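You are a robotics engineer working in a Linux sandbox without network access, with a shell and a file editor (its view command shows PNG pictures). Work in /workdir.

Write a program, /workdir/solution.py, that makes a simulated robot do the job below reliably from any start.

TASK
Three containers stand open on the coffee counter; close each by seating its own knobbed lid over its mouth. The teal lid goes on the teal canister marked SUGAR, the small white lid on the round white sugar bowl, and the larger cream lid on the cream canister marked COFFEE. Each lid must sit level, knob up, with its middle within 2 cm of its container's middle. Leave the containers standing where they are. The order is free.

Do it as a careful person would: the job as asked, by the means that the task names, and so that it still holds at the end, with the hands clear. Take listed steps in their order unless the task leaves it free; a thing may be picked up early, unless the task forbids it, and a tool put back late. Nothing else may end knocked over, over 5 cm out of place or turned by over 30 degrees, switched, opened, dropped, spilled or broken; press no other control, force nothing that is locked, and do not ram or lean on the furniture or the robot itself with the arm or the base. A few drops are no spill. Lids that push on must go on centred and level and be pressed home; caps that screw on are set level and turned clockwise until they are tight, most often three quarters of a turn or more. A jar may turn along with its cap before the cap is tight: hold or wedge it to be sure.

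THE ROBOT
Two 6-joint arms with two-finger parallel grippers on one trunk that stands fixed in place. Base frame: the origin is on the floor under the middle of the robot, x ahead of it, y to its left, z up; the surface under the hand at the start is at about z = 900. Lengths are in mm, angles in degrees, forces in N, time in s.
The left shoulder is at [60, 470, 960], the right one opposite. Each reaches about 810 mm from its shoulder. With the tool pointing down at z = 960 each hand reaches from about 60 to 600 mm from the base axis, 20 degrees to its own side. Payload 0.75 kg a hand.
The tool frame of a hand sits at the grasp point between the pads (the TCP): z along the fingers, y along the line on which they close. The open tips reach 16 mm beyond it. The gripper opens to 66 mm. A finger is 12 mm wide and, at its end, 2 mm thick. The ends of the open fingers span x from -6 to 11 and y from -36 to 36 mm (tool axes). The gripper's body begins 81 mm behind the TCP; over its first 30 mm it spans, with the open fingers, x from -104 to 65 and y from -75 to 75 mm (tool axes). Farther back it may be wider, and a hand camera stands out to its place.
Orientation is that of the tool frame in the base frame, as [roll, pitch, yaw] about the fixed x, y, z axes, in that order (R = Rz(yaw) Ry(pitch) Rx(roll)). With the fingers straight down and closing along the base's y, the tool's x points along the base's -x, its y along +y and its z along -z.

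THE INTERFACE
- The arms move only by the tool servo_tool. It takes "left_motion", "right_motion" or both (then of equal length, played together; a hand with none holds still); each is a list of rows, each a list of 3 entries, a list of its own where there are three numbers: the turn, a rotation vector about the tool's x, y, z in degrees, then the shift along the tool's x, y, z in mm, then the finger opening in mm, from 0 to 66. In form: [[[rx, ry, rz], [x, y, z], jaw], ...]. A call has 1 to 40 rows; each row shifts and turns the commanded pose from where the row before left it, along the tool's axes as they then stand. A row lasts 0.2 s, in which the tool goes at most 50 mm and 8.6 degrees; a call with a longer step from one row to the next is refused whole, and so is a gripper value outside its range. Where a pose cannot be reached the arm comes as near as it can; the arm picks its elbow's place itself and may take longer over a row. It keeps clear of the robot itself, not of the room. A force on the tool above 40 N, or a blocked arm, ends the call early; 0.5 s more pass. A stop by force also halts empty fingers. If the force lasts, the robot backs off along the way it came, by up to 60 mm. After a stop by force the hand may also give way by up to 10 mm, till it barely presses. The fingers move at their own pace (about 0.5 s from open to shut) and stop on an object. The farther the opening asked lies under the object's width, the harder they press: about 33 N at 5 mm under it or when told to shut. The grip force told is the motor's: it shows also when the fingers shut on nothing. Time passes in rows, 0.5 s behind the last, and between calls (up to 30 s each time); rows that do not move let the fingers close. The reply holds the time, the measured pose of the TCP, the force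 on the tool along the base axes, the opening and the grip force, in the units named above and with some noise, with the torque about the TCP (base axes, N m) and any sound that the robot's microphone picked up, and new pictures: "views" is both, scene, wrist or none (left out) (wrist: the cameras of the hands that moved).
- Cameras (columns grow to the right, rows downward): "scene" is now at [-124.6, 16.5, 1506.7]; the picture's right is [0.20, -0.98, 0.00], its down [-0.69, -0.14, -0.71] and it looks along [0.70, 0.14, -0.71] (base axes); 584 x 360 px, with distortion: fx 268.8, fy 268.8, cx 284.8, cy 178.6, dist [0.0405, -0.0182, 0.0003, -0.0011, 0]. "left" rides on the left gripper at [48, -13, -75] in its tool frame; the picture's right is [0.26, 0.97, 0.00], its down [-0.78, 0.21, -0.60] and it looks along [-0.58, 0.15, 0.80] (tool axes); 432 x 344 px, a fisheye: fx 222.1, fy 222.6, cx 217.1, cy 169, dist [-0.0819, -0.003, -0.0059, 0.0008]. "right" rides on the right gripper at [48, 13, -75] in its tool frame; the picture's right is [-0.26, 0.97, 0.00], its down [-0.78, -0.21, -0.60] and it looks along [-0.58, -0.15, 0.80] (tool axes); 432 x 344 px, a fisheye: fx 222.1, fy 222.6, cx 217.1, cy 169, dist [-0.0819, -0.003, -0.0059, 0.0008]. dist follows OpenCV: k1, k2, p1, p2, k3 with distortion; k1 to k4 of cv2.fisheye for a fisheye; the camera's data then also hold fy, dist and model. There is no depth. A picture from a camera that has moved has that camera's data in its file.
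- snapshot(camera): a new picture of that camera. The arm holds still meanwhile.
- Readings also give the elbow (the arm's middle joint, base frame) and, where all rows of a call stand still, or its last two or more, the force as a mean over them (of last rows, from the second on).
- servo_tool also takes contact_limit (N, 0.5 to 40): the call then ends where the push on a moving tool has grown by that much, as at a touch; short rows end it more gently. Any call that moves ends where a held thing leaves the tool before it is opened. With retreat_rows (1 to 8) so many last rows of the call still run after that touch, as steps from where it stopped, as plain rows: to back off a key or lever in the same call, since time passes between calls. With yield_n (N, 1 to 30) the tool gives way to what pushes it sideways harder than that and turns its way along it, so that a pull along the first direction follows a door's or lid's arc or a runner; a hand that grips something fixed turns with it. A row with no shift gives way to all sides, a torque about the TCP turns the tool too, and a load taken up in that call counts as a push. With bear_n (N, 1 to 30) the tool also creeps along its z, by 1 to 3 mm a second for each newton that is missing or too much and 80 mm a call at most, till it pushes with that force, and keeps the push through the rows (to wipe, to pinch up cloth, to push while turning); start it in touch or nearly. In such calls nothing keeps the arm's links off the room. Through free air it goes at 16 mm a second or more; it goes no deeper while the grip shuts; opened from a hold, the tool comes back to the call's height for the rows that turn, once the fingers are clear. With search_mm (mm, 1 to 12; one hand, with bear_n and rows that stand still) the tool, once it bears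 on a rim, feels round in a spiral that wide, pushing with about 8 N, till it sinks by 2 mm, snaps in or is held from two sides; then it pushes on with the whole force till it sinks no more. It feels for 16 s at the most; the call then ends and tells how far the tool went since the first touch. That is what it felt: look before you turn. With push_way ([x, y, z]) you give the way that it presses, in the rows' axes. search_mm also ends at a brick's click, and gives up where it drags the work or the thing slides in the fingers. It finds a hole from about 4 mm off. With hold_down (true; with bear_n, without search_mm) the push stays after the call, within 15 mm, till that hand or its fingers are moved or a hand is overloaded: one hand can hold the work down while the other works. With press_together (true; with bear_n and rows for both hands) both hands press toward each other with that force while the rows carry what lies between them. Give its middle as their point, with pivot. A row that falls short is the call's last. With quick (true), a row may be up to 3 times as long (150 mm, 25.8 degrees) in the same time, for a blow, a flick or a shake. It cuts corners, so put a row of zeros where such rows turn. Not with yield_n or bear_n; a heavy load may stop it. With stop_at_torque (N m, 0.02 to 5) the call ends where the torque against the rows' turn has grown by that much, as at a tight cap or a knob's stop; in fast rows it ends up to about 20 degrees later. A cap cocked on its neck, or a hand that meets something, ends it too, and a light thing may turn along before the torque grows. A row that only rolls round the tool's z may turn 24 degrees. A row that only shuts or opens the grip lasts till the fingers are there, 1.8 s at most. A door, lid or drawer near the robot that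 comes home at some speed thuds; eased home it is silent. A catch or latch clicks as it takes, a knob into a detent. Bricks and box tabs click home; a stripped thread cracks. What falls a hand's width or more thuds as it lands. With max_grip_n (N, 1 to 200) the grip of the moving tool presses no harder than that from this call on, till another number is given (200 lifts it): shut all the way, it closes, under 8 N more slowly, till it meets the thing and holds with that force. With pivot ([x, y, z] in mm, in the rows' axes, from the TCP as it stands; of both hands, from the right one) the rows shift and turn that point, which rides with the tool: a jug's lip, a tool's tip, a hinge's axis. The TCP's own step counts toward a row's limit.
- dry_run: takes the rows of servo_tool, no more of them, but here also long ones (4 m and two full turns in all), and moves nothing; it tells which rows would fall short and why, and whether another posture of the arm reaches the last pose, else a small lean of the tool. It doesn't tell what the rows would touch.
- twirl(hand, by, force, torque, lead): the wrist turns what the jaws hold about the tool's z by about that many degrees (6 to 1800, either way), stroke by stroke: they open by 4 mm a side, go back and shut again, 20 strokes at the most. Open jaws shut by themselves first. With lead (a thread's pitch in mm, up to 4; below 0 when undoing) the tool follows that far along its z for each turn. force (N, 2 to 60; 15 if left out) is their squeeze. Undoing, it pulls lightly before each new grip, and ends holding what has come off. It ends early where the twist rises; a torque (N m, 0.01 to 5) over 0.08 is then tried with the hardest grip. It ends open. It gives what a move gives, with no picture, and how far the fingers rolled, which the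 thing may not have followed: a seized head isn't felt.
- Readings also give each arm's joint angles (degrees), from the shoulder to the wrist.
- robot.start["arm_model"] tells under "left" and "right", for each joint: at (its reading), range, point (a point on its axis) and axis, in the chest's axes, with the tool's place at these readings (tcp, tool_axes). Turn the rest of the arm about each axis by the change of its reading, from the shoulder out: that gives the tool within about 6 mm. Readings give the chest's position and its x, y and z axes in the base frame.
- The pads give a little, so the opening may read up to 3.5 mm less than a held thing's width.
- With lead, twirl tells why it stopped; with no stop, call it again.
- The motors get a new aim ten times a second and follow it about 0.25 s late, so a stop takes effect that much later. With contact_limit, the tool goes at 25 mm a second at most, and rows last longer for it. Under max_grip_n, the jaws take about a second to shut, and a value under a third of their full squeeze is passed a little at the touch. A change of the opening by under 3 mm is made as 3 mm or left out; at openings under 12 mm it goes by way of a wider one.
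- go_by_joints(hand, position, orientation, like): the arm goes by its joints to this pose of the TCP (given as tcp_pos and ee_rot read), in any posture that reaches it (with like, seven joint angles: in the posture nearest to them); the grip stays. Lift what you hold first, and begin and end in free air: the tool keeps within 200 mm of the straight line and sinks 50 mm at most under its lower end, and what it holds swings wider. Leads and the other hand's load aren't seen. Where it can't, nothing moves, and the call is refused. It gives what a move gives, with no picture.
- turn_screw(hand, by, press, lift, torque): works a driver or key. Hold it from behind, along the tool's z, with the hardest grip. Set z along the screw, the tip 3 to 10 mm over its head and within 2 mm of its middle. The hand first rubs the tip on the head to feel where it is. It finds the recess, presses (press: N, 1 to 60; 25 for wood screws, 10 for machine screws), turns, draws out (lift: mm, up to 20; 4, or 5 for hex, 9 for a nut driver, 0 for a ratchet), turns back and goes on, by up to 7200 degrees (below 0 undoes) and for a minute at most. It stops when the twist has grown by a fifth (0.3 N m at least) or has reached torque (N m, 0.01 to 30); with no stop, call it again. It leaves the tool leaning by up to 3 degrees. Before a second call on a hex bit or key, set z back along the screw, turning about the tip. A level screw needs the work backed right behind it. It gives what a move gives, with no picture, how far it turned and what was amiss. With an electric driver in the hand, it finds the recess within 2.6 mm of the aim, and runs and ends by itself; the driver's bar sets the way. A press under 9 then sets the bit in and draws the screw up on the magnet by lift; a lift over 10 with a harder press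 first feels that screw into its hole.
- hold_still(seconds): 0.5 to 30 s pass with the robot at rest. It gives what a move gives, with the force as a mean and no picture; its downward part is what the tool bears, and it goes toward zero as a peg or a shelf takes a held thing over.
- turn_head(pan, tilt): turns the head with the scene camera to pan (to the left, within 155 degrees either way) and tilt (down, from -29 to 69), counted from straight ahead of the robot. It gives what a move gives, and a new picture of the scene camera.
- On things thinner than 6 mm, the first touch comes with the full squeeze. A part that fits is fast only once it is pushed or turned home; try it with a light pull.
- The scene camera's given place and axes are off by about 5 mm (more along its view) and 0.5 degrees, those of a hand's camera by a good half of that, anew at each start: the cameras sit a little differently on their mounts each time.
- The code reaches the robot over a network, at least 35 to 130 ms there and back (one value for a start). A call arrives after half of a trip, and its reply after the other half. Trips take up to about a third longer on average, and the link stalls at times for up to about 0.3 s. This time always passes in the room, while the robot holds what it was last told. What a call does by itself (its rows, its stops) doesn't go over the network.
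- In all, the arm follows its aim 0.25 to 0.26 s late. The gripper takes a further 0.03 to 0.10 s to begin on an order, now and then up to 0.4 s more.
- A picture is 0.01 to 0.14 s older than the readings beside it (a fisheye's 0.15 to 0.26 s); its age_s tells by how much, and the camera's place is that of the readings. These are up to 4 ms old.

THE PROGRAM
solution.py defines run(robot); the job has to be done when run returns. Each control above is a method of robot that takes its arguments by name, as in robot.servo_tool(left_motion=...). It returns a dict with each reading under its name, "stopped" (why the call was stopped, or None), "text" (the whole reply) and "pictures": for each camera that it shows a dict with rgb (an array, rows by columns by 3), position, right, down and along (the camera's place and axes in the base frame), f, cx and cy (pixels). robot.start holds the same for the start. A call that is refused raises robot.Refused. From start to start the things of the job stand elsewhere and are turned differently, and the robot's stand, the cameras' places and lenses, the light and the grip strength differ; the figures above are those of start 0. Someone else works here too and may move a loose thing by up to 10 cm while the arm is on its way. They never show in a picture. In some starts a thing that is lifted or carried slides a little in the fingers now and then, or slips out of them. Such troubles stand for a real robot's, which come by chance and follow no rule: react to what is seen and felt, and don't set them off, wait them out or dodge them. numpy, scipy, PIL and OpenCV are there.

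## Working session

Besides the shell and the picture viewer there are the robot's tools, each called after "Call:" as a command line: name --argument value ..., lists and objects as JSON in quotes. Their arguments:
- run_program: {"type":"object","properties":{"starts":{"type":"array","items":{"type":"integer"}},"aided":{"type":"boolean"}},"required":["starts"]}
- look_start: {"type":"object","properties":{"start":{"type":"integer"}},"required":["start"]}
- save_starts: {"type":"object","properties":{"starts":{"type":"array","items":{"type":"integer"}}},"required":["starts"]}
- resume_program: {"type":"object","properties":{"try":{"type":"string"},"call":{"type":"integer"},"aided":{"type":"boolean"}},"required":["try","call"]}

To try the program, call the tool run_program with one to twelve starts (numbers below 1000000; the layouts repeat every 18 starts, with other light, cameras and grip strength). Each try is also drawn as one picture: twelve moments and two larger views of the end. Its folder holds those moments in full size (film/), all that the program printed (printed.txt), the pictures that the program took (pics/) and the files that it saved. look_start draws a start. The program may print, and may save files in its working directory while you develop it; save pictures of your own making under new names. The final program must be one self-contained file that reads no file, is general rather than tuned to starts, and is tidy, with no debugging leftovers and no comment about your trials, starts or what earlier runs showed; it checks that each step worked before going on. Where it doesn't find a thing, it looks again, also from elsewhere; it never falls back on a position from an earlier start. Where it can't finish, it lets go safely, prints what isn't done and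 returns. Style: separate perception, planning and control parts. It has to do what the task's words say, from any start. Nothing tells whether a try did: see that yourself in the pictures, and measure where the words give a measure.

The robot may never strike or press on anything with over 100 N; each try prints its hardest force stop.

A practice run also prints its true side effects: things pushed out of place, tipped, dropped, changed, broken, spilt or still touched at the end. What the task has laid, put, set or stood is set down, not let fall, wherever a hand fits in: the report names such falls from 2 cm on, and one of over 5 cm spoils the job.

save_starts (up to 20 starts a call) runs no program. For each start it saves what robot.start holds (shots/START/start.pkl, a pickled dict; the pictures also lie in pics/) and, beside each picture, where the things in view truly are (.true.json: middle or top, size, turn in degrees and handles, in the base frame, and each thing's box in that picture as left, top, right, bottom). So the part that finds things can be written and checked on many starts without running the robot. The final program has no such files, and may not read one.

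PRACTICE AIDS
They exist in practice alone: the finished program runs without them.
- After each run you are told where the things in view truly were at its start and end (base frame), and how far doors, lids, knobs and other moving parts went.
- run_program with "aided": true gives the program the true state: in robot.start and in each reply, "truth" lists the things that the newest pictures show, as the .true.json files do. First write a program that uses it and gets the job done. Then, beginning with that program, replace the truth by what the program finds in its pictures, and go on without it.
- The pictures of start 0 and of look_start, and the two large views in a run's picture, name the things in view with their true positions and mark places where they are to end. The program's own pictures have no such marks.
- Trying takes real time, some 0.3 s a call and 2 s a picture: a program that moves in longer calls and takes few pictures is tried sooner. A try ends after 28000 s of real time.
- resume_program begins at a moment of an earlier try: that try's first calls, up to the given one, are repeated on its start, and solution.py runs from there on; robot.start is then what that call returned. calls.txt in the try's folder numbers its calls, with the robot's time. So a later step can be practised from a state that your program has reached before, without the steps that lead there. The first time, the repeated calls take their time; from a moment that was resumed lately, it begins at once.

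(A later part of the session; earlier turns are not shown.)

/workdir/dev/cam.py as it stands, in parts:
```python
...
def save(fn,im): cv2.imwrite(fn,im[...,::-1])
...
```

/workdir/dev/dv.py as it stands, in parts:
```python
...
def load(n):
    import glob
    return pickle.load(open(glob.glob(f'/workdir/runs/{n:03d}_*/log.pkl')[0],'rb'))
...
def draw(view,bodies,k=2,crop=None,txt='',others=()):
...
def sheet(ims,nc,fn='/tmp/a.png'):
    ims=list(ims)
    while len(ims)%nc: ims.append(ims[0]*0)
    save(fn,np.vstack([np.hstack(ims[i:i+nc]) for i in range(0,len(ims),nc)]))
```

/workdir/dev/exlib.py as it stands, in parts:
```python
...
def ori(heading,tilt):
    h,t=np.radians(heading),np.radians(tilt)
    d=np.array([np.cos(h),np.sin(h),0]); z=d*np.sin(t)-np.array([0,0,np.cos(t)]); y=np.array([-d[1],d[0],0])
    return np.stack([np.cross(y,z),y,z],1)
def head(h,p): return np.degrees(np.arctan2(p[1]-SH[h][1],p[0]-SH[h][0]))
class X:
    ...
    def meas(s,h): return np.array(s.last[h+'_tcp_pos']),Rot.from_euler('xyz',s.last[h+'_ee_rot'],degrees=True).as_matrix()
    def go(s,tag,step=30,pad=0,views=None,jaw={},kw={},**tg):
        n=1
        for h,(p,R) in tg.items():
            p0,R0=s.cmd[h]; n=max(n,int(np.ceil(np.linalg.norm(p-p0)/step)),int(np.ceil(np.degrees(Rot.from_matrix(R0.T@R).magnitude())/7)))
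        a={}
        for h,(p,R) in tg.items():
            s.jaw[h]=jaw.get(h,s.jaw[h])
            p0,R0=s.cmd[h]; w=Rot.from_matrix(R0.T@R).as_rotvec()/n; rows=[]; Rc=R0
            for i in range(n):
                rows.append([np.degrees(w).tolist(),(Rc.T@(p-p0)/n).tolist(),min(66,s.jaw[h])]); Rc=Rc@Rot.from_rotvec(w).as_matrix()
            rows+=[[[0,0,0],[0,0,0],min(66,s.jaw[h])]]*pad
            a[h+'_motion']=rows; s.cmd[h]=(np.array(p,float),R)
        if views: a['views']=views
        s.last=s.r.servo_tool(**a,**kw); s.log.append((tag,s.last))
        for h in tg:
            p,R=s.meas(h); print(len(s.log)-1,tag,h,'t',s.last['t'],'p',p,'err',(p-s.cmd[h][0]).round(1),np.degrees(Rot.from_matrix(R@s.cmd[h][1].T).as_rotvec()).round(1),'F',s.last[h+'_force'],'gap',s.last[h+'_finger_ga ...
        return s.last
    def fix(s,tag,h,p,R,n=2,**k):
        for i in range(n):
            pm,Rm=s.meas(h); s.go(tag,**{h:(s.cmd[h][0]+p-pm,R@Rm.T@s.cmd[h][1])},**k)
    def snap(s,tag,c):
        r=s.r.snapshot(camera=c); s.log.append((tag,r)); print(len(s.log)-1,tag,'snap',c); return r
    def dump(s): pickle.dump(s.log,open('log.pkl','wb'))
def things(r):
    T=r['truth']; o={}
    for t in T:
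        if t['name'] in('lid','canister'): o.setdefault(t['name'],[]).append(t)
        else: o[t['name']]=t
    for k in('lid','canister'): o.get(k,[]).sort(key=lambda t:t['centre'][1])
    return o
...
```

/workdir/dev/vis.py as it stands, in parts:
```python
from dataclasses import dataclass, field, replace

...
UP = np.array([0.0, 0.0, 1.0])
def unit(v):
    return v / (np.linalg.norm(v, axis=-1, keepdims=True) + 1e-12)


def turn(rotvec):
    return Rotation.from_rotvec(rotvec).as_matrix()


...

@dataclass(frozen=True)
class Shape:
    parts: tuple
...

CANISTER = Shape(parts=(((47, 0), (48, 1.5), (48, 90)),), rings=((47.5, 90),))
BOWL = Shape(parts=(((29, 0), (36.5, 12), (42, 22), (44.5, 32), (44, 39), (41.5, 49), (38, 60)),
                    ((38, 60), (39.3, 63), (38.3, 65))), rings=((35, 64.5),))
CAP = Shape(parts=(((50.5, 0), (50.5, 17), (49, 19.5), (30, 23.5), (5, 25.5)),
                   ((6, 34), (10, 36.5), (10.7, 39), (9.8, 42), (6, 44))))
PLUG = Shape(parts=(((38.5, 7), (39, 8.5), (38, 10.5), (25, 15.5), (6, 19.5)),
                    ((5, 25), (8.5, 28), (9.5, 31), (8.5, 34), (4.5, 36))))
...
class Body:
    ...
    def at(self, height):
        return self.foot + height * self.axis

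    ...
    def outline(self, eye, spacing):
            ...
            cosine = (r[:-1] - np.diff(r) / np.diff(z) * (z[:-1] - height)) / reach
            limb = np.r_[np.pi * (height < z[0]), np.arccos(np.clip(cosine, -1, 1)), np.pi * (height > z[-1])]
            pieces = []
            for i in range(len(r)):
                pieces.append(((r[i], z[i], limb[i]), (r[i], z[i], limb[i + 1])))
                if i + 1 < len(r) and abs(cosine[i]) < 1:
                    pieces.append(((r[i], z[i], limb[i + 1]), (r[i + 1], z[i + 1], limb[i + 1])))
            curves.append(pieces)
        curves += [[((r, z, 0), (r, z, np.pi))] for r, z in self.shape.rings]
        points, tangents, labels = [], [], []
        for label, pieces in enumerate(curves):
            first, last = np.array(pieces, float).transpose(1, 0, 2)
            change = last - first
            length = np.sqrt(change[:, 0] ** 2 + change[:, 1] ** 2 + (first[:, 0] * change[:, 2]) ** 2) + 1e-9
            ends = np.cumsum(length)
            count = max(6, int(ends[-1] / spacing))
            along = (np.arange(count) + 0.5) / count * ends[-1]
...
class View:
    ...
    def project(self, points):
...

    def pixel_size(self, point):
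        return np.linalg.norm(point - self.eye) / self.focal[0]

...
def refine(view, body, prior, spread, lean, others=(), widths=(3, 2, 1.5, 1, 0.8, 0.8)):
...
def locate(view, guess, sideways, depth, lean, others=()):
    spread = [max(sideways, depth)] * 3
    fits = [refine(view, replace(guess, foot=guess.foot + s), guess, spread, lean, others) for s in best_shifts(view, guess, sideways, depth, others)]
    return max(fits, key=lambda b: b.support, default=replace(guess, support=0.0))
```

View /tmp/a.png

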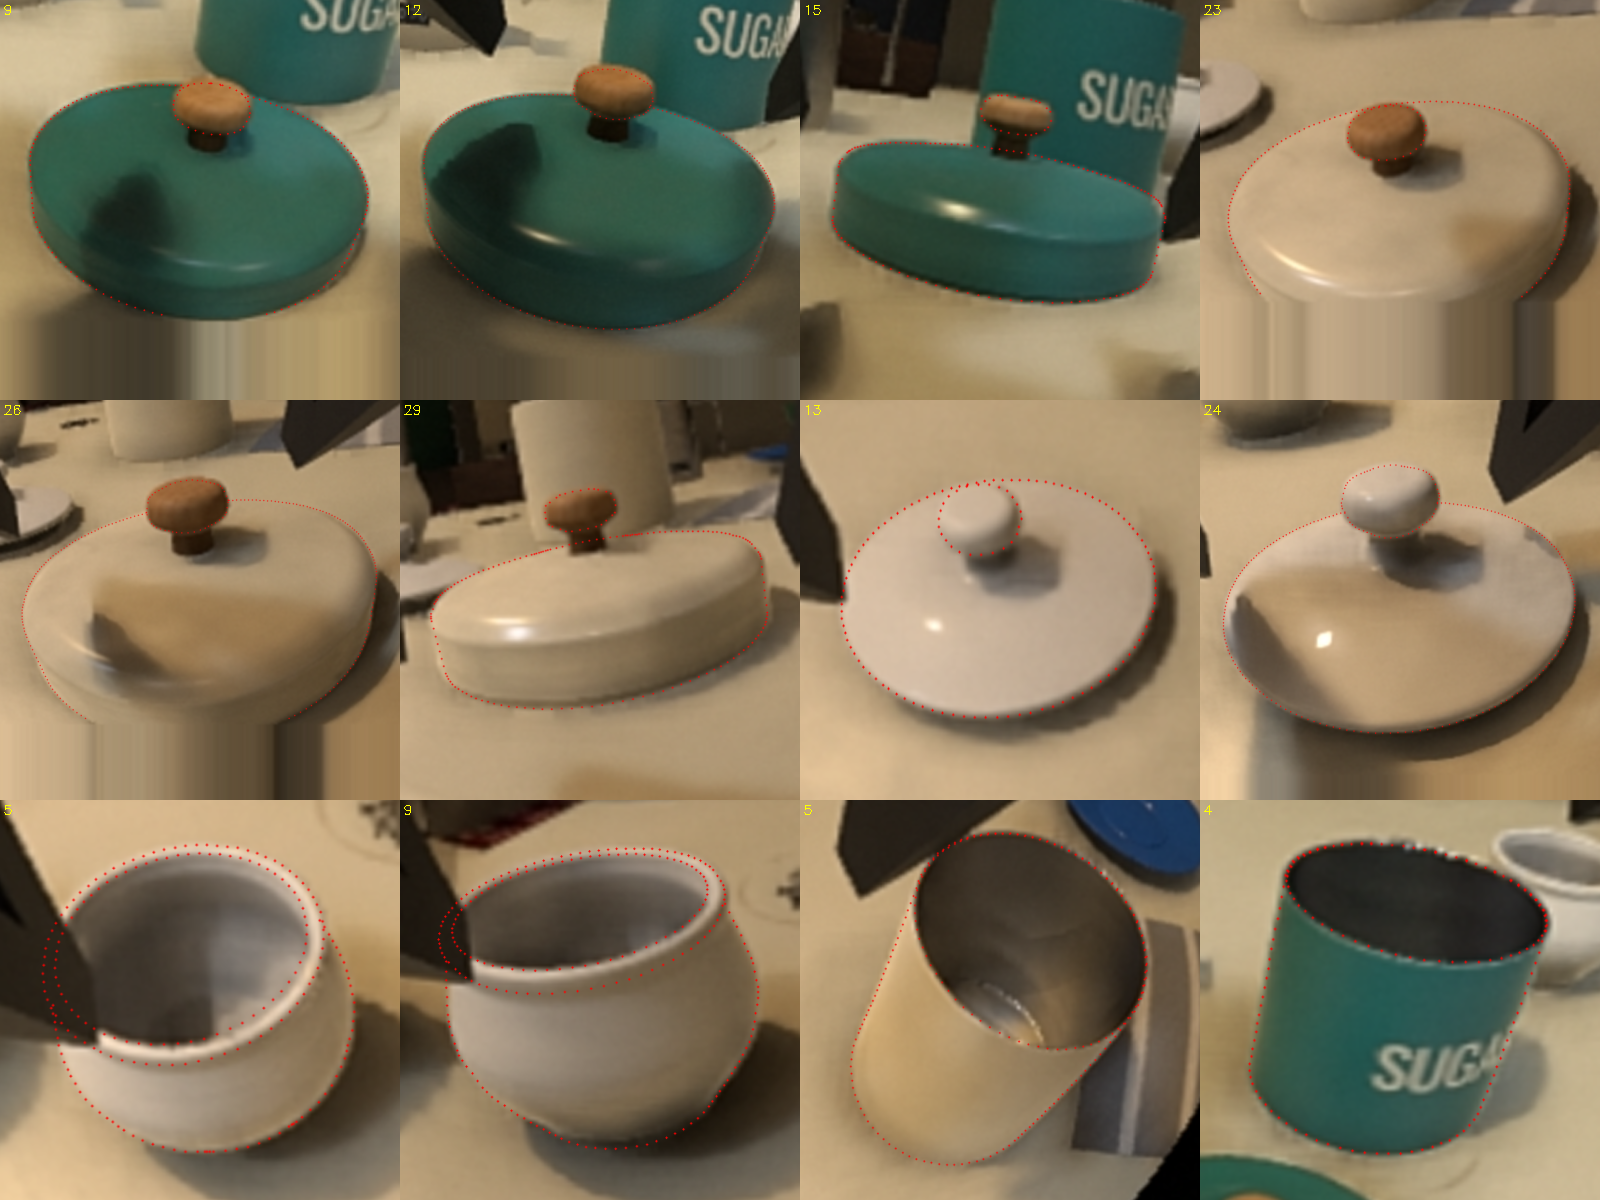

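```bash
cd /workdir; cat > dev/kin.py <<'E'
class Chain:
    def __init__(self, reading, hand):
        model = reading["arm_model"][hand]
        origin, frame = np.array(reading["chest position"]), np.array(reading["chest axes"])
        self.live = [i for i, (low, high) in enumerate(model["range"]) if high > low]
        self.home = np.radians(model["at"])[self.live]
        self.limits = np.radians(model["range"])[self.live]
        self.points = np.array(model["point"])[self.live] @ frame + origin
        self.axes = unit(np.array(model["axis"])[self.live] @ frame)
        self.tcp = np.array(model["tcp"]) @ frame + origin
        self.tool = Rotation.from_matrix((np.array(model["tool_axes"]) @ frame).T).as_matrix()

    def forward(self, joints):
        rotation, shift, points, axes = np.eye(3), np.zeros(3), [], []
        for point, axis, spin in zip(self.points, self.axes, turn(self.axes * (joints - self.home)[:, None])):
            points.append(rotation @ point + shift)
            axes.append(rotation @ axis)
            rotation = rotation @ spin
            shift = points[-1] - rotation @ point
        return rotation @ self.tcp + shift, rotation @ self.tool, np.array(points), np.array(axes)

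    def inverse(self, p, R, joints):
        joints = joints.copy()
        for _ in range(40):
            pos, rot, points, axes = self.forward(joints)
            miss = np.r_[p - pos, 200 * Rotation.from_matrix(R @ rot.T).as_rotvec()]
            if np.linalg.norm(miss) < 0.01:
                return joints
            jacobian = np.c_[np.cross(axes, pos - points), 200 * axes].T
            step = np.linalg.solve(jacobian.T @ jacobian + 4 * np.eye(6), jacobian.T @ miss)
            joints += step * min(1, 0.4 / np.abs(step).max())
        return None
E
python3 - <<'E'
s=open('/workdir/dev/exlib.py').read()
s=s.replace("s.log.append((tag,s.last))","s.log.append((tag,s.last)); s.last['cmd']=dict(s.cmd)")
s=s.replace("        return s.last\n","        for h in tg:\n            if s.last['stopped']: s.cmd[h]=s.meas(h)\n        assert 'out of reach' not in s.last['text'], s.last['text']\n        return s.last\n")
s=s.replace("r=s.r.snapshot(camera=c);","r=s.r.snapshot(camera=c); r['reading']={k:v for k,v in s.last.items() if k!='pictures'};")
open('/workdir/dev/exlib.py','w').write(s)
E
cat dev/exlib.py > solution.py; cat >> solution.py <<'E'
def run(robot):
    x=X(robot)
    PK=dict(left=(np.array([300.,470,1130]),ori(0,20)),right=(np.array([300.,-470,1130]),ori(0,20)))
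    try:
        x.go('park',**PK)
        r=robot.turn_head(pan=0,tilt=46); x.log.append(('head',r)); T=things(r)
        for h,t,tilt in (('left',T['canister'][1],25),('right',T['canister'][0],30),('right',T['sugar bowl'],35)):
            k=np.array(t['centre']); k[2]=t['foot_top_z'][1]+55; R=ori(head(h,k),tilt); y=R[:,1]; d=np.cross(y,[0,0,1])
            x.go('above',**{h:(k+[0,0,40]-d*60,R)},pad=2); x.snap('far',h)
            p=k-d*12
            for nm,o in (('z+',[0,0,20]),('y+',y*25),('y-',-y*25),('d+',d*15),('d-',-d*25),('z-',[0,0,-20]),('y+',y*25)):
                x.go(nm+'off',**{h:(p+o,R)},pad=2); x.snap(nm+'off',h)
                x.go(nm,**{h:(p,R)},step=8,pad=2); x.snap(nm,h)
            x.go('above',**{h:(k+[0,0,60]-d*100,R)})
            x.go('park',**{h:PK[h]})
    finally: x.dump(); print('.'*3000)
E
```

```text
(no output)
```

Call:
run_program --starts '[4]' --aided true

```text
start 4: the program ran to its end; ended at 95 s after 98 calls; force stops 0; side effects: none; picture: runs/004_start4/film.png
truly, at the start (base frame, mm): lid middle [320.0, 200.0, 922.0], turned -90.0 degrees; canister middle [410.0, 110.0, 945.0], turned -90.0 degrees; sugar bowl lid middle [259.0, -48.0, 918.0], turned -93.0 degrees; sugar bowl middle [486.0, -41.0, 932.0], turned -36.0 degrees; lid middle [320.0, -300.0, 922.0], turned -90.0 degrees; canister middle [407.0, -171.0, 945.0], turned -97.0 degrees; milk jug middle [515.0, 237.0, 955.0], turned -118.0 degrees; bar cloth middle [568.0, -353.0, 901.0], its own corners [[489.0, -268.0, 901.0], [484.0, -427.0, 901.0], [643.0, -434.0, 903.0], [648.0, -275.0, 901.0]], 100% lying open; steam wand middle [657.0, 254.0, 1097.0], turned to -0.0 degrees (shut 0.0, open 45.0); two-cup button middle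 [649.0, 274.0, 1180.0], slid to -0.0 (shut 0.0, open 2.0); blue latte cup middle [526.0, 384.0, 932.0], turned 110.0 degrees; one-cup button middle [649.0, 305.0, 1180.0], slid to -0.0 (shut 0.0, open 2.0)
truly, at the end (base frame, mm): lid middle [320.0, 200.0, 922.0], turned -90.0 degrees; canister middle [410.0, 110.0, 945.0], turned -90.0 degrees; sugar bowl lid middle [259.0, -48.0, 918.0], turned -93.0 degrees; sugar bowl middle [486.0, -41.0, 932.0], turned -36.0 degrees; lid middle [320.0, -300.0, 922.0], turned -90.0 degrees; canister middle [407.0, -171.0, 945.0], turned -97.0 degrees; blue latte cup middle [526.0, 384.0, 932.0], turned 110.0 degrees; grind button middle [646.0, 424.0, 1168.0], slid to -0.0 (shut 0.0, open 2.0); dose dial middle [643.0, 381.0, 1176.0], turned to 60.0 degrees (shut 0.0, open 60.0); power button middle [652.0, 424.0, 1192.0], slid to -0.0 (shut 0.0, open 2.0); milk jug middle [515.0, 237.0, 955.0], turned -118.0 degrees; bar cloth middle [568.0, -353.0, 901.0], its own corners [[489.0, -268.0, 901.0], [484.0, -427.0, 901.0], [643.0, -434.0, 903.0], [648.0, -275.0, 901.0]], 100% lying open; program button middle [649.0, 336.0, 1180.0], slid to -0.0 (shut 0.0, open 2.0); one-cup button middle [649.0, 305.0, 1180.0], slid to -0.0 (shut 0.0, open 2.0); portafilter middle [635.0, 336.0, 1104.0], turned -104.0 degrees; two-cup button middle [649.0, 274.0, 1180.0], slid to -0.0 (shut 0.0, open 2.0)
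truly, parts that move: steam wand turns from 0 (shut) to 45 (open) degrees: -0 at the start, -0 to -0 on the way, -0 at the end; two-cup button slides from 0 (shut) to 2 (open) mm: -0 at the start, -0 to -0 on the way, -0 at the end; one-cup button slides from 0 (shut) to 2 (open) mm: -0 at the start, -0 to -0 on the way, -0 at the end; grind button slides from 0 (shut) to 2 (open) mm: -0 at the start, -0 to -0 on the way, -0 at the end; dose dial turns from 0 (shut) to 60 (open) degrees: 60 at the start, 60 to 60 on the way, 60 at the end; power button slides from 0 (shut) to 2 (open) mm: -0 at the start, -0 to -0 on the way, -0 at the end; program button slides from 0 (shut) to 2 (open) mm: -0 at the start, -0 to -0 on the way, -0 at the end; top coffee cabinet drawer slides from 0 (shut) to 475 (open) mm: 0 at the start, 0 to 0 on the way, 0 at the end
...........................................................................................................................................................................................................................................................................................................................................................................................................................................................................................................................................................................................................................................................................................................................................................................................................................................................................................................................................................................................................................................................................................................................................................................................................................................................................................................................................................................................................................................................................................................................................................................................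........................................................................................................................................................................................................................................................................................................................................................................................................................................................................................................................................................................................................................................................................................................................................................................................................................................................................................................................................................................................................
```

```bash
cd /workdir/dev; cat > t4.py <<'E'
from vis import *; from dv import *
exec(open('kin.py').read())
l=load(4); ims=[]; ch={h:Chain(l[0][1],h) for h in('left','right')}
tg=[(CANISTER,(410,110),90),(CANISTER,(407,-171),90),(BOWL,(486,-41),65)]; n=-1
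for i,(tag,r) in enumerate(l):
    if 'reading' not in r: continue
    if tag=='far': n+=1; print()
    h=list(r['pictures'])[0]; sh,c,H=tg[n]; rd=r['reading']
    v=View(P(l,i)); g=Body(sh,np.array([*c,900.])); f=locate(v,g,22,12,4)
    p=np.array(rd[h+'_tcp_pos']); R=Rotation.from_euler('xyz',rd[h+'_ee_rot'],degrees=True).as_matrix(); C=ch[h]
    q=np.radians(rd[h+'_joint angles'])[C.live]; qm=C.inverse(p,R,q); qc=C.inverse(*rd['cmd'][h],q)
    y=rd['cmd'][h][1][:,1]; F=np.array([np.cross(y,UP),y,UP])
    print(f'{tag:6}',F@(f.at(H)-g.at(H)),np.degrees(F@f.axis)[:2],round(f.support,2),'fk',np.linalg.norm(C.forward(q)[0]-p).round(1),'dq',np.degrees(qm-qc),'e',(F@(p-rd['cmd'][h][0])).round(1))
    if tag in('far','z+','d+off','z-off'): ims.append(draw(v,[f],.9,None,str(i)))
sheet(ims,4)
E
python3 t4.py
```

```text
far    [ 1.15  2.82 -8.08] [ 0.68 -3.04] 0.84 fk 0.7 dq [-0.16 -0.82  1.03  0.12 -0.21  0.35] e [-4.3  0.9 -0.3]
z+off  [ 0.52  3.28 -6.64] [ 1.53 -2.85] 0.79 fk 0.3 dq [-0.16 -0.72  0.67  0.17  0.14  0.24] e [-3.9  0.8  1.4]
z+     [ 0.83  2.51 -6.44] [ 1.43 -3.12] 0.81 fk 0.3 dq [-0.13 -0.77 -0.6   0.16  0.47  0.26] e [-0.6  0.7  9.9]
y+off  [-0.57  2.2  -7.62] [ 1.95 -2.85] 0.83 fk 0.5 dq [ 0.03 -0.89 -0.24  0.22  0.24  0.23] e [-1.3 -1.1  8.9]
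y+     [ 0.82  2.33 -6.47] [ 1.66 -3.27] 0.82 fk 0.2 dq [-0.34 -0.71 -0.24  0.41  0.25 -0.32] e [-1.   1.7  7.3]
y-off  [ 2.58  2.52 -4.59] [ 1.16 -3.19] 0.81 fk 0.5 dq [-0.26 -0.85 -0.01  0.28  0.14 -0.11] e [-1.7  1.5  7.1]
y-     [ 0.96  2.42 -6.14] [ 1.49 -2.89] 0.82 fk 0.2 dq [ 0.06 -0.67 -0.22  0.16  0.18  0.26] e [-0.9 -1.   6.9]
d+off  [ 0.96  2.19 -5.62] [ 1.47 -3.31] 0.79 fk 0.3 dq [ 0.03 -0.84  0.88  0.18 -0.34  0.22] e [-3.2 -0.8  2. ]
d+     [ 1.15  1.29 -5.86] [ 1.4  -3.06] 0.83 fk 0.3 dq [-0.01  1.46 -0.32  0.21  0.16  0.17] e [  2.7  -0.6 -10.6]
d-off  [ 1.11  0.61 -6.45] [ 0.92 -2.76] 0.79 fk 0.5 dq [ 0.02  1.35 -0.49  0.19  0.34  0.2 ] e [ 2.6 -0.8 -8.2]
d-     [ 1.    1.79 -5.92] [ 1.78 -3.25] 0.82 fk 0.3 dq [ 0.01 -0.85  0.66  0.19 -0.11  0.19] e [-3.3 -0.6  3. ]
z-off  [ 1.14  0.85 -5.77] [ 1.59 -3.29] 0.83 fk 0.4 dq [-0.14 -0.95 -0.19  0.27  0.24  0.01] e [-1.2  0.4  9. ]
z-     [ 0.96  1.57 -6.06] [ 1.5  -3.26] 0.82 fk 0.6 dq [-0.11 -0.55  0.75  0.25 -0.1   0.05] e [-3.1  0.2 -0.2]
y+off  [-0.91  1.59 -7.61] [ 2.03 -2.94] 0.82 fk 0.5 dq [-0.08 -0.69  0.55  0.24  0.06  0.1 ] e [-3.1 -0.2  2.2]
y+     [ 0.76  1.93 -6.21] [ 1.53 -3.08] 0.82 fk 0.5 dq [-0.24 -0.56  0.35  0.36  0.21 -0.2 ] e [-2.7  0.9  2.1]

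far    [-2.01  5.85  1.62] [ 0.47 -2.3 ] 0.8 fk 0.2 dq [-0.75 -0.64  0.43  0.41  0.31 -0.47] e [-3.7 -4.   0.9]
z+off  [-3.14  4.54  2.05] [ 0.42 -2.26] 0.79 fk 0.4 dq [-0.43 -0.76  0.55  0.41  0.31 -0.47] e [-4.2 -2.1  1.5]
z+     [-3.03  3.56  2.02] [ 0.26 -2.38] 0.77 fk 0.5 dq [-0.41 -0.84 -0.19  0.42  0.43 -0.48] e [-1.9 -2.   7.1]
y+off  [-4.04  3.29  1.12] [ 0.32 -2.62] 0.8 fk 0.5 dq [-0.2  -0.97  0.21  0.18  0.15 -0.27] e [-2.7 -1.3  5.8]
y+     [-3.02  3.65  1.9 ] [ 0.18 -2.34] 0.76 fk 0.7 dq [ 0.19 -0.65 -0.02 -0.09  0.27  0.18] e [-1.7  1.3  4.7]
y-off  [-2.37  3.65  3.2 ] [ 0.3  -1.98] 0.79 fk 0.5 dq [ 0.18 -0.66  0.19 -0.07  0.16  0.17] e [-2.1  1.4  3.5]
y-     [-3.03  3.51  1.98] [ 0.21 -2.2 ] 0.77 fk 0.5 dq [-0.28 -0.48 -0.03  0.15  0.31 -0.29] e [-1.6 -1.8  3.4]
d+off  [-3.43  3.34  1.56] [-1.07 -2.94] 0.83 fk 0.4 dq [-0.13 -0.57  0.55  0.05 -0.27 -0.1 ] e [-2.1 -0.9  1.3]
d+     [-3.16  3.05  2.22] [ 0.16 -2.18] 0.76 fk 0.6 dq [-0.15  1.33 -0.28  0.06  0.36 -0.13] e [ 1.9 -1.  -9. ]
d-off  [-2.51  2.9   2.49] [ 0.31 -2.32] 0.78 fk 0.3 dq [-0.16  1.16 -0.21  0.07  0.35 -0.14] e [ 1.4 -1.  -7.7]
d-     [-3.11  3.33  2.39] [ 0.3 -2.3] 0.75 fk 0.4 dq [-0.1  -0.72  0.65  0.03 -0.23 -0.06] e [-2.8 -0.7  1.5]
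z-off  [-2.75  2.56  2.38] [ 0.23 -2.31] 0.75 fk 0.2 dq [-0.14 -0.6  -0.28  0.06  0.28 -0.12] e [-0.4 -0.9  6.1]
z-     [-3.09  3.25  2.25] [ 0.26 -2.24] 0.77 fk 0.7 dq [-0.15  0.07  0.49  0.06 -0.26 -0.12] e [-1.  -1.  -3.5]
y+off  [-4.03  2.88  1.21] [ 0.29 -2.66] 0.78 fk 0.7 dq [-0.14 -0.11  0.48  0.   -0.18 -0.15] e [-1.4 -1.2 -2.2]
y+     [-3.13  3.25  2.23] [ 0.23 -2.33] 0.76 fk 1.0 dq [ 0.15  0.1   0.21 -0.06 -0.01  0.12] e [-0.6  1.  -2.2]

far    [-3.6   4.16  4.49] [ 2.15 -2.1 ] 0.71 fk 0.5 dq [-0.14 -0.54  0.32 -0.35  0.33  0.19] e [-2.9 -2.3  2.2]
z+off  [-4.44  3.67  3.79] [ 0.74 -1.62] 0.71 fk 0.3 dq [-0.1  -0.26  0.27 -0.37  0.1   0.22] e [-1.4 -2.1  0.6]
z+     [-4.17  2.61  3.92] [ 1.43 -2.04] 0.68 fk 0.5 dq [-0.12 -0.27 -0.5  -0.3   0.68  0.09] e [-0.6 -2.1  5.1]
y+off  [-5.7   2.47  2.8 ] [-0.34 -2.27] 0.71 fk 0.7 dq [-0.23 -0.51 -0.09 -0.06  0.4  -0.33] e [-1.3 -2.7  5.1]
y+     [-5.57  2.22  3.98] [-0.17 -2.67] 0.71 fk 0.5 dq [ 0.11 -0.31 -0.33 -0.32  0.64  0.13] e [-1.1  0.3  4.3]
y-off  [-3.55  2.11  5.32] [ 1.47 -2.52] 0.67 fk 0.9 dq [ 0.22 -0.17 -0.16 -0.3   0.52  0.22] e [-1.1  1.6  1.9]
y-     [-4.17  2.09  4.29] [ 1.68 -2.36] 0.68 fk 0.7 dq [-0.15 -0.09 -0.31 -0.08  0.6  -0.15] e [-0.8 -1.7  2. ]
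d+off  [-4.42  2.92  3.53] [ 0.42 -1.69] 0.7 fk 0.5 dq [-0.16 -0.5   0.45 -0.06  0.16 -0.18] e [-2.4 -1.9  1.8]
d+     [-5.54  1.19  4.11] [-0.26 -2.67] 0.72 fk 0.5 dq [-0.14  2.02 -0.4  -0.09  0.58 -0.15] e [  1.5  -1.7 -19.2]
d-off  [-4.76  1.02  4.  ] [-0.24 -2.64] 0.69 fk 0.5 dq [-0.14  1.76 -0.33 -0.09  0.57 -0.14] e [  1.1  -1.6 -16.2]
d-     [-4.25  1.99  4.6 ] [ 1.65 -2.37] 0.69 fk 0.5 dq [-0.16 -0.24  0.14 -0.07  0.2  -0.16] e [-1.3 -1.8  1.1]
z-off  [-5.1   1.23  4.02] [-0.15 -2.51] 0.73 fk 0.2 dq [-0.15 -0.52 -0.19 -0.    0.51 -0.28] e [-1.2 -1.5  5.7]
z-     [-5.4   1.78  4.01] [-0.26 -2.68] 0.73 fk 0.6 dq [-0.11 -0.08  0.71 -0.1  -0.23 -0.11] e [-1.8 -1.4 -3.8]
y+off  [-5.65  2.17  2.63] [-0.23 -2.3 ] 0.71 fk 0.3 dq [-0.19 -0.26  0.49 -0.09 -0.03 -0.25] e [-1.7 -2.3 -0.8]
y+     [-5.33  1.86  4.05] [-0.19 -2.56] 0.7 fk 0.5 dq [ 0.16 -0.1   0.26 -0.36  0.14  0.2 ] e [-1.4  0.7 -1.1]
```

View /tmp/a.png

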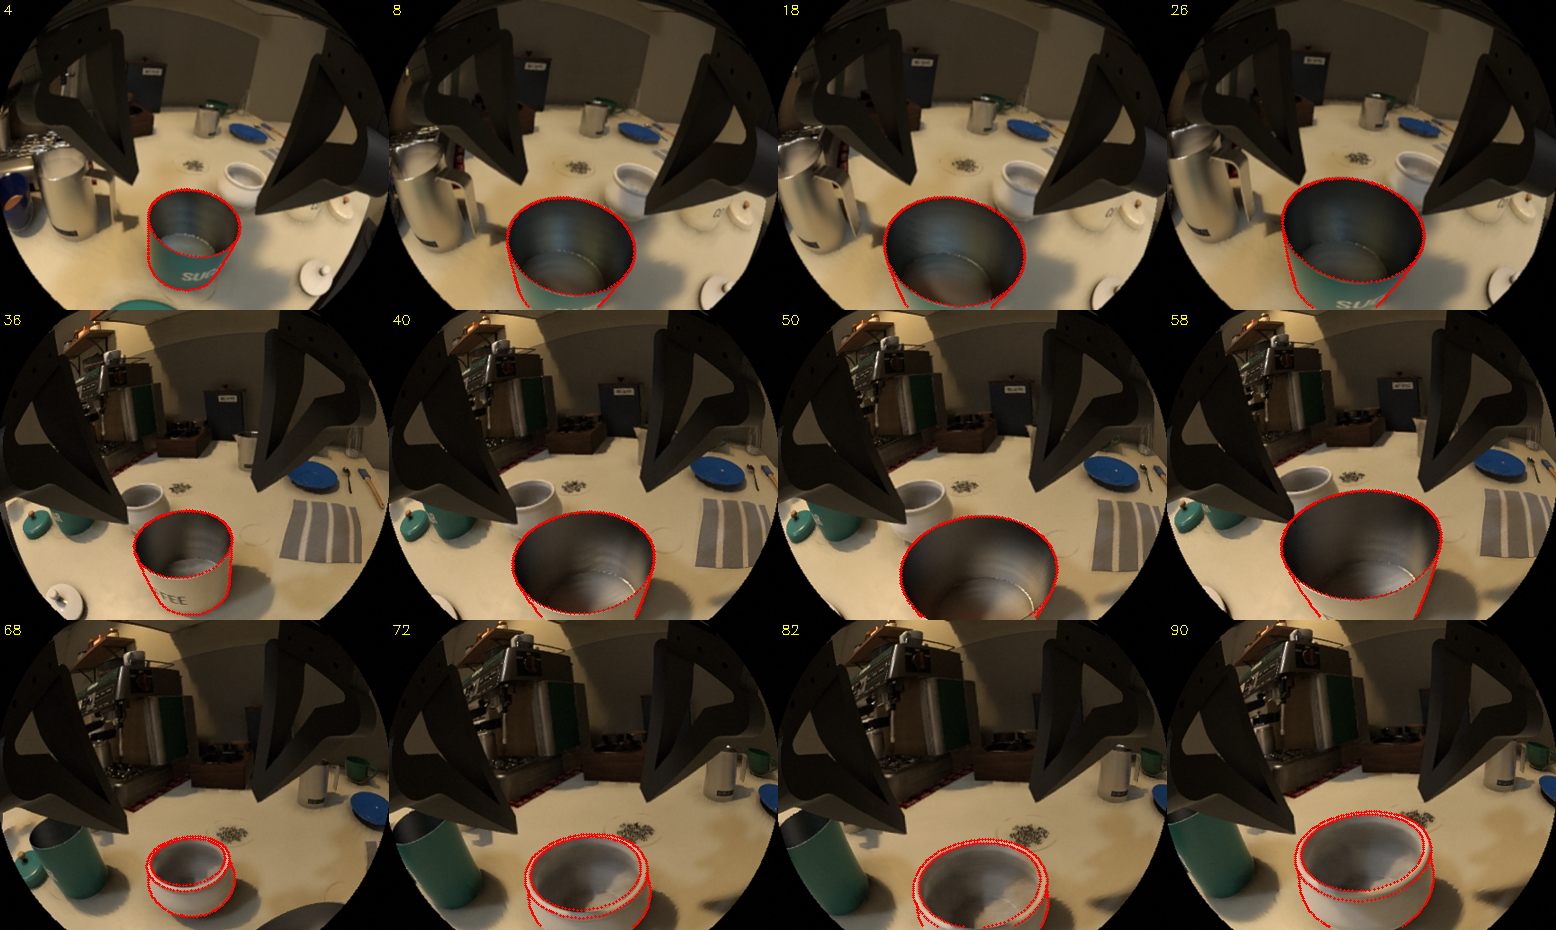

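```bash
cd /workdir/dev; cat > t5.py <<'E'
from vis import *; from dv import *
l=load(4); b=load(3)
A=up(P(l,90)['rgb'][0:150,110:300][::-1,::-1].copy(),4); B=up(P(b,9)['rgb'][30:180,160:350][::-1,::-1].copy(),4)
ims=[]
for r,h in ((b[26][1],'right'),(l[8][1],'left')):
    im=up(r['pictures'][h]['rgb'],760/432); k=760/432
    for u in range(0,432,50): cv2.line(im,(int(u*k),0),(int(u*k),2000),(255,0,0),1); cv2.line(im,(0,int(u*k)),(2000,int(u*k)),(255,0,0),1)
    ims.append(im)
save('/tmp/a.png',np.vstack([np.hstack([A,B]),np.hstack(ims)]))
E
python3 t5.py
```

```text
(no output)
```

View /tmp/a.png

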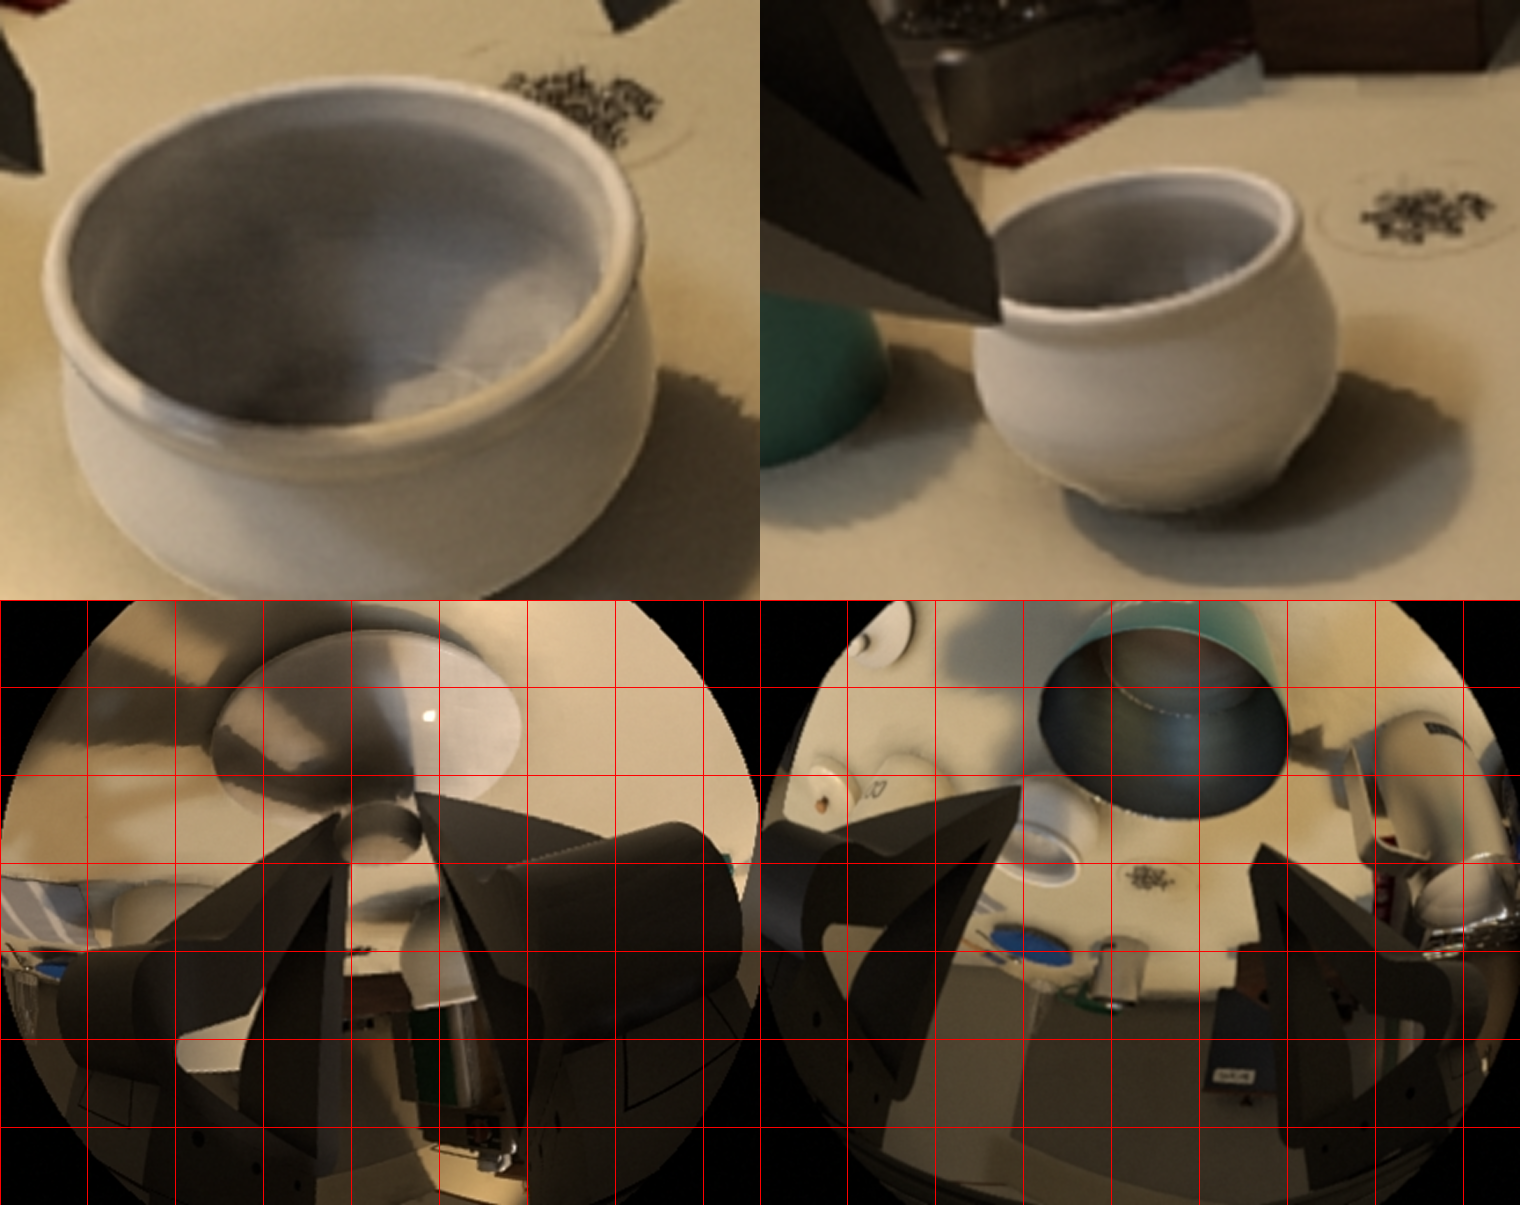

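```bash
cd /workdir/dev; python3 - <<'E'
s=open('vis.py').read()
s=s.replace("rings=((47.5, 90),))","rings=((47.5, 90, 75),))")
s=s.replace("""BOWL = Shape(parts=(((29, 0), (36.5, 12), (42, 22), (44.5, 32), (44, 39), (41.5, 49), (38, 60)),
                    ((38, 60), (39.3, 63), (38.3, 65))), rings=((35, 64.5),))""","""BOWL = Shape(parts=(((29, 0), (36.5, 12), (42, 22), (44.5, 32), (44, 39), (41.5, 49), (38, 59), (39, 63.5), (38, 65)),), rings=((35.6, 64.5, 70),))""")
s=s.replace("[((r, z, 0), (r, z, np.pi))] for r, z in self.shape.rings","[((r, z, 0), (r, z, np.radians(arc)))] for r, z, arc in self.shape.rings")
s=s.replace("""    def pixel_size(""","""    def mask_fingers(self, tcp, tool, gap):
        for side in (1, -1):
            for piece in FINGER:
                corners = (np.array(piece, float) + [0, gap / 2, 0]) * [1, side, 1]
                between = np.linspace(0, 1, 6)[:, None]
                for a, b, c in itertools.combinations(corners, 3):
                    border = np.vstack([a + between * (b - a), b + between * (c - b), c + between * (a - c)])
                    cv2.fillPoly(self.clear, [np.round(self.project(border @ tool.T + tcp)).astype(np.int32)], 0)

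    def pixel_size(""")
s=s.replace("from dataclasses","import itertools\nfrom dataclasses")
s=s.replace("@dataclass\nclass Body","""FINGER = (((9, -2, 18), (9, 5, 18), (-7, -2, 18), (-22, -2, -60), (20, 26, -28), (0, 40, -80)),
          ((26, 20, -24), (26, 44, -24), (0, 60, -80), (-22, 20, -60)))


@dataclass
class Body""")
open('vis.py','w').write(s)
E
cat > calib.py <<'E'
from vis import *; from dv import *
def calibrate(shape,items,free,sweeps=(.6,.3,.15)):
    def build(pp,rr): return Shape(tuple(tuple(map(tuple,p)) for p in pp),tuple(map(tuple,rr)))
    pp=[np.array(p,float) for p in shape.parts]; rr=np.array(shape.rings,float).reshape(-1,3)
    def score():
        sh=build(pp,rr); fs=[refine(v,replace(b,shape=sh),b,[20]*3,5,widths=(1,.7)) for v,b in items]
        return np.mean([f.support for f in fs]),fs
    best,fs=score(); print('start',best)
    for d in sweeps:
        for (k,i,j) in free:
            A=rr if k<0 else pp[k]
            for sg in(1,-1):
                moved=False
                for _ in range(4):
                    A[i,j]+=sg*d
                    s,f=score() if all((np.diff(p[:,1])>.2).all() for p in pp) else (0,0)
                    if s>best+5e-4: best=s; moved=True; items[:]=[(v,b) for (v,_),b in zip(items,f)]
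                    else: A[i,j]-=sg*d; break
                if moved: break
        print(d,best)
    print([p.round(2).tolist() for p in pp],rr.round(2).tolist()); return build(pp,rr)
E
cat > t6.py <<'E'
from calib import *
a=load(2); b=load(3); l=load(4)
def V(l,i):
    r=l[i][1]; h=list(r['pictures'])[0]; j=i
    while h+'_tcp_pos' not in l[j][1]: j-=1
    rd=l[j][1]; v=View(P(l,i)); v.mask_fingers(np.array(rd[h+'_tcp_pos']),Rotation.from_euler('xyz',rd[h+'_ee_rot'],degrees=True).as_matrix(),rd[h+'_finger_gap']); return v
ims=[]
for L,i in((b,26),(l,8),(b,5)):
    v=V(L,i); im=v.rgb.astype('u1'); im[v.clear==0,0]=np.minimum(255,im[v.clear==0,0].astype(int)+90); ims.append(im)
sheet(ims,3)
def items(sh,lst): return [(v,locate(v,Body(sh,np.array([*c,900.])),22,12,4)) for L,ii,c in lst for v in [V(L,i) for i in ii]]
it=items(BOWL,[(b,(5,9,13,17,24),(522,24)),(l,(68,70,74,78,82,86,90),(486,-41))])
calibrate(BOWL,it,[(0,i,0) for i in(0,1,2,4,5,6,7,8)]+[(0,3,1),(0,7,1),(-1,0,0),(-1,0,1)])
for v,f in it: print(f.at(65),np.degrees(f.axis[:2]),round(f.support,2))
it=items(CAP,[(a,(9,12,15),(370,250)),(a,(23,26,29),(370,-250))])
calibrate(CAP,it,[(0,1,1),(0,2,0),(0,2,1),(0,3,1),(0,4,1)]+[(1,i,0) for i in range(5)]+[(1,i,1) for i in range(5)])
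it=items(PLUG,[(b,(13,17,24),(408,-125)),(a,(18,23,),(408,-125)),(b,(26,),(404,-122))])
calibrate(PLUG,it,[(0,0,0),(0,0,1),(0,1,1),(0,2,0),(0,2,1),(0,3,1),(0,4,1)]+[(1,i,0) for i in range(5)]+[(1,i,1) for i in range(4)])
it=items(CANISTER,[(b,(5,9),(569,-149)),(a,(4,),(460,160)),(l,(4,8,18,26),(410,110)),(l,(36,40,50,58),(407,-171))])
calibrate(CANISTER,it,[(0,0,0),(0,1,0),(-1,0,0),(-1,0,1)])
E
time python3 t6.py
```

```text
start 0.7355574921760262
0.6 0.7584068688710448
0.3 0.7646952183022299
0.15 0.7668653231536888
[[[27.95, 0.0], [35.3, 12.0], [42.0, 22.0], [44.5, 29.6], [44.3, 39.0], [41.35, 49.0], [37.1, 59.0], [39.0, 63.5], [37.4, 65.0]]] [[35.6, 64.05, 70.0]]
[510.85  20.75 960.98] [ 0.88 -2.21] 0.67
[519.1   16.07 960.89] [3.8  1.12] 0.78
[511.17  13.84 964.41] [-0.47 -1.71] 0.81
[521.88   6.53 958.59] [ 0.27 -1.88] 0.83
[522.47   9.21 961.8 ] [3.19 1.07] 0.75
[481.23 -40.23 966.82] [ 3.34 -0.15] 0.83
[480.81 -41.81 967.03] [ 3.65 -0.16] 0.76
[481.72 -42.42 965.68] [ 3.15 -0.63] 0.75
[482.1  -41.65 968.12] [ 2.86 -0.4 ] 0.75
[481.35 -42.41 966.96] [ 3.42 -0.28] 0.73
[482.98 -42.52 967.42] [ 3.01 -0.44] 0.82
[482.62 -42.68 967.26] [ 2.86 -0.59] 0.73
start 0.733317292717733
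0.6 0.802570743629556
0.3 0.8098297843290525
0.15 0.8125095745785355
[[[50.5, 0.0], [50.5, 16.1], [47.05, 19.8], [30.0, 23.2], [5.0, 25.5]], [[6.6, 34.0], [10.0, 36.35], [10.7, 38.4], [9.8, 42.45], [7.8, 43.85]]] []
start 0.8479744271228912
0.6 0.8710025872185089
0.3 0.8785620764390399
0.15 0.8803227301809842
[[[38.65, 6.4], [39.0, 8.2], [38.3, 9.9], [25.0, 14.9], [6.0, 19.5]], [[6.2, 25.0], [8.95, 28.0], [9.5, 31.3], [8.8, 34.0], [5.1, 36.0]]] []
start 0.7870222899867031
0.6 0.799816421302001
0.3 0.8028820995707762
0.15 0.8028820995707762
[[[47.0, 0.0], [48.9, 1.5], [48.0, 90.0]]] [[47.8, 90.6, 75.0]]
real	0m13.234s
user	0m13.150s
sys	0m0.348s
```

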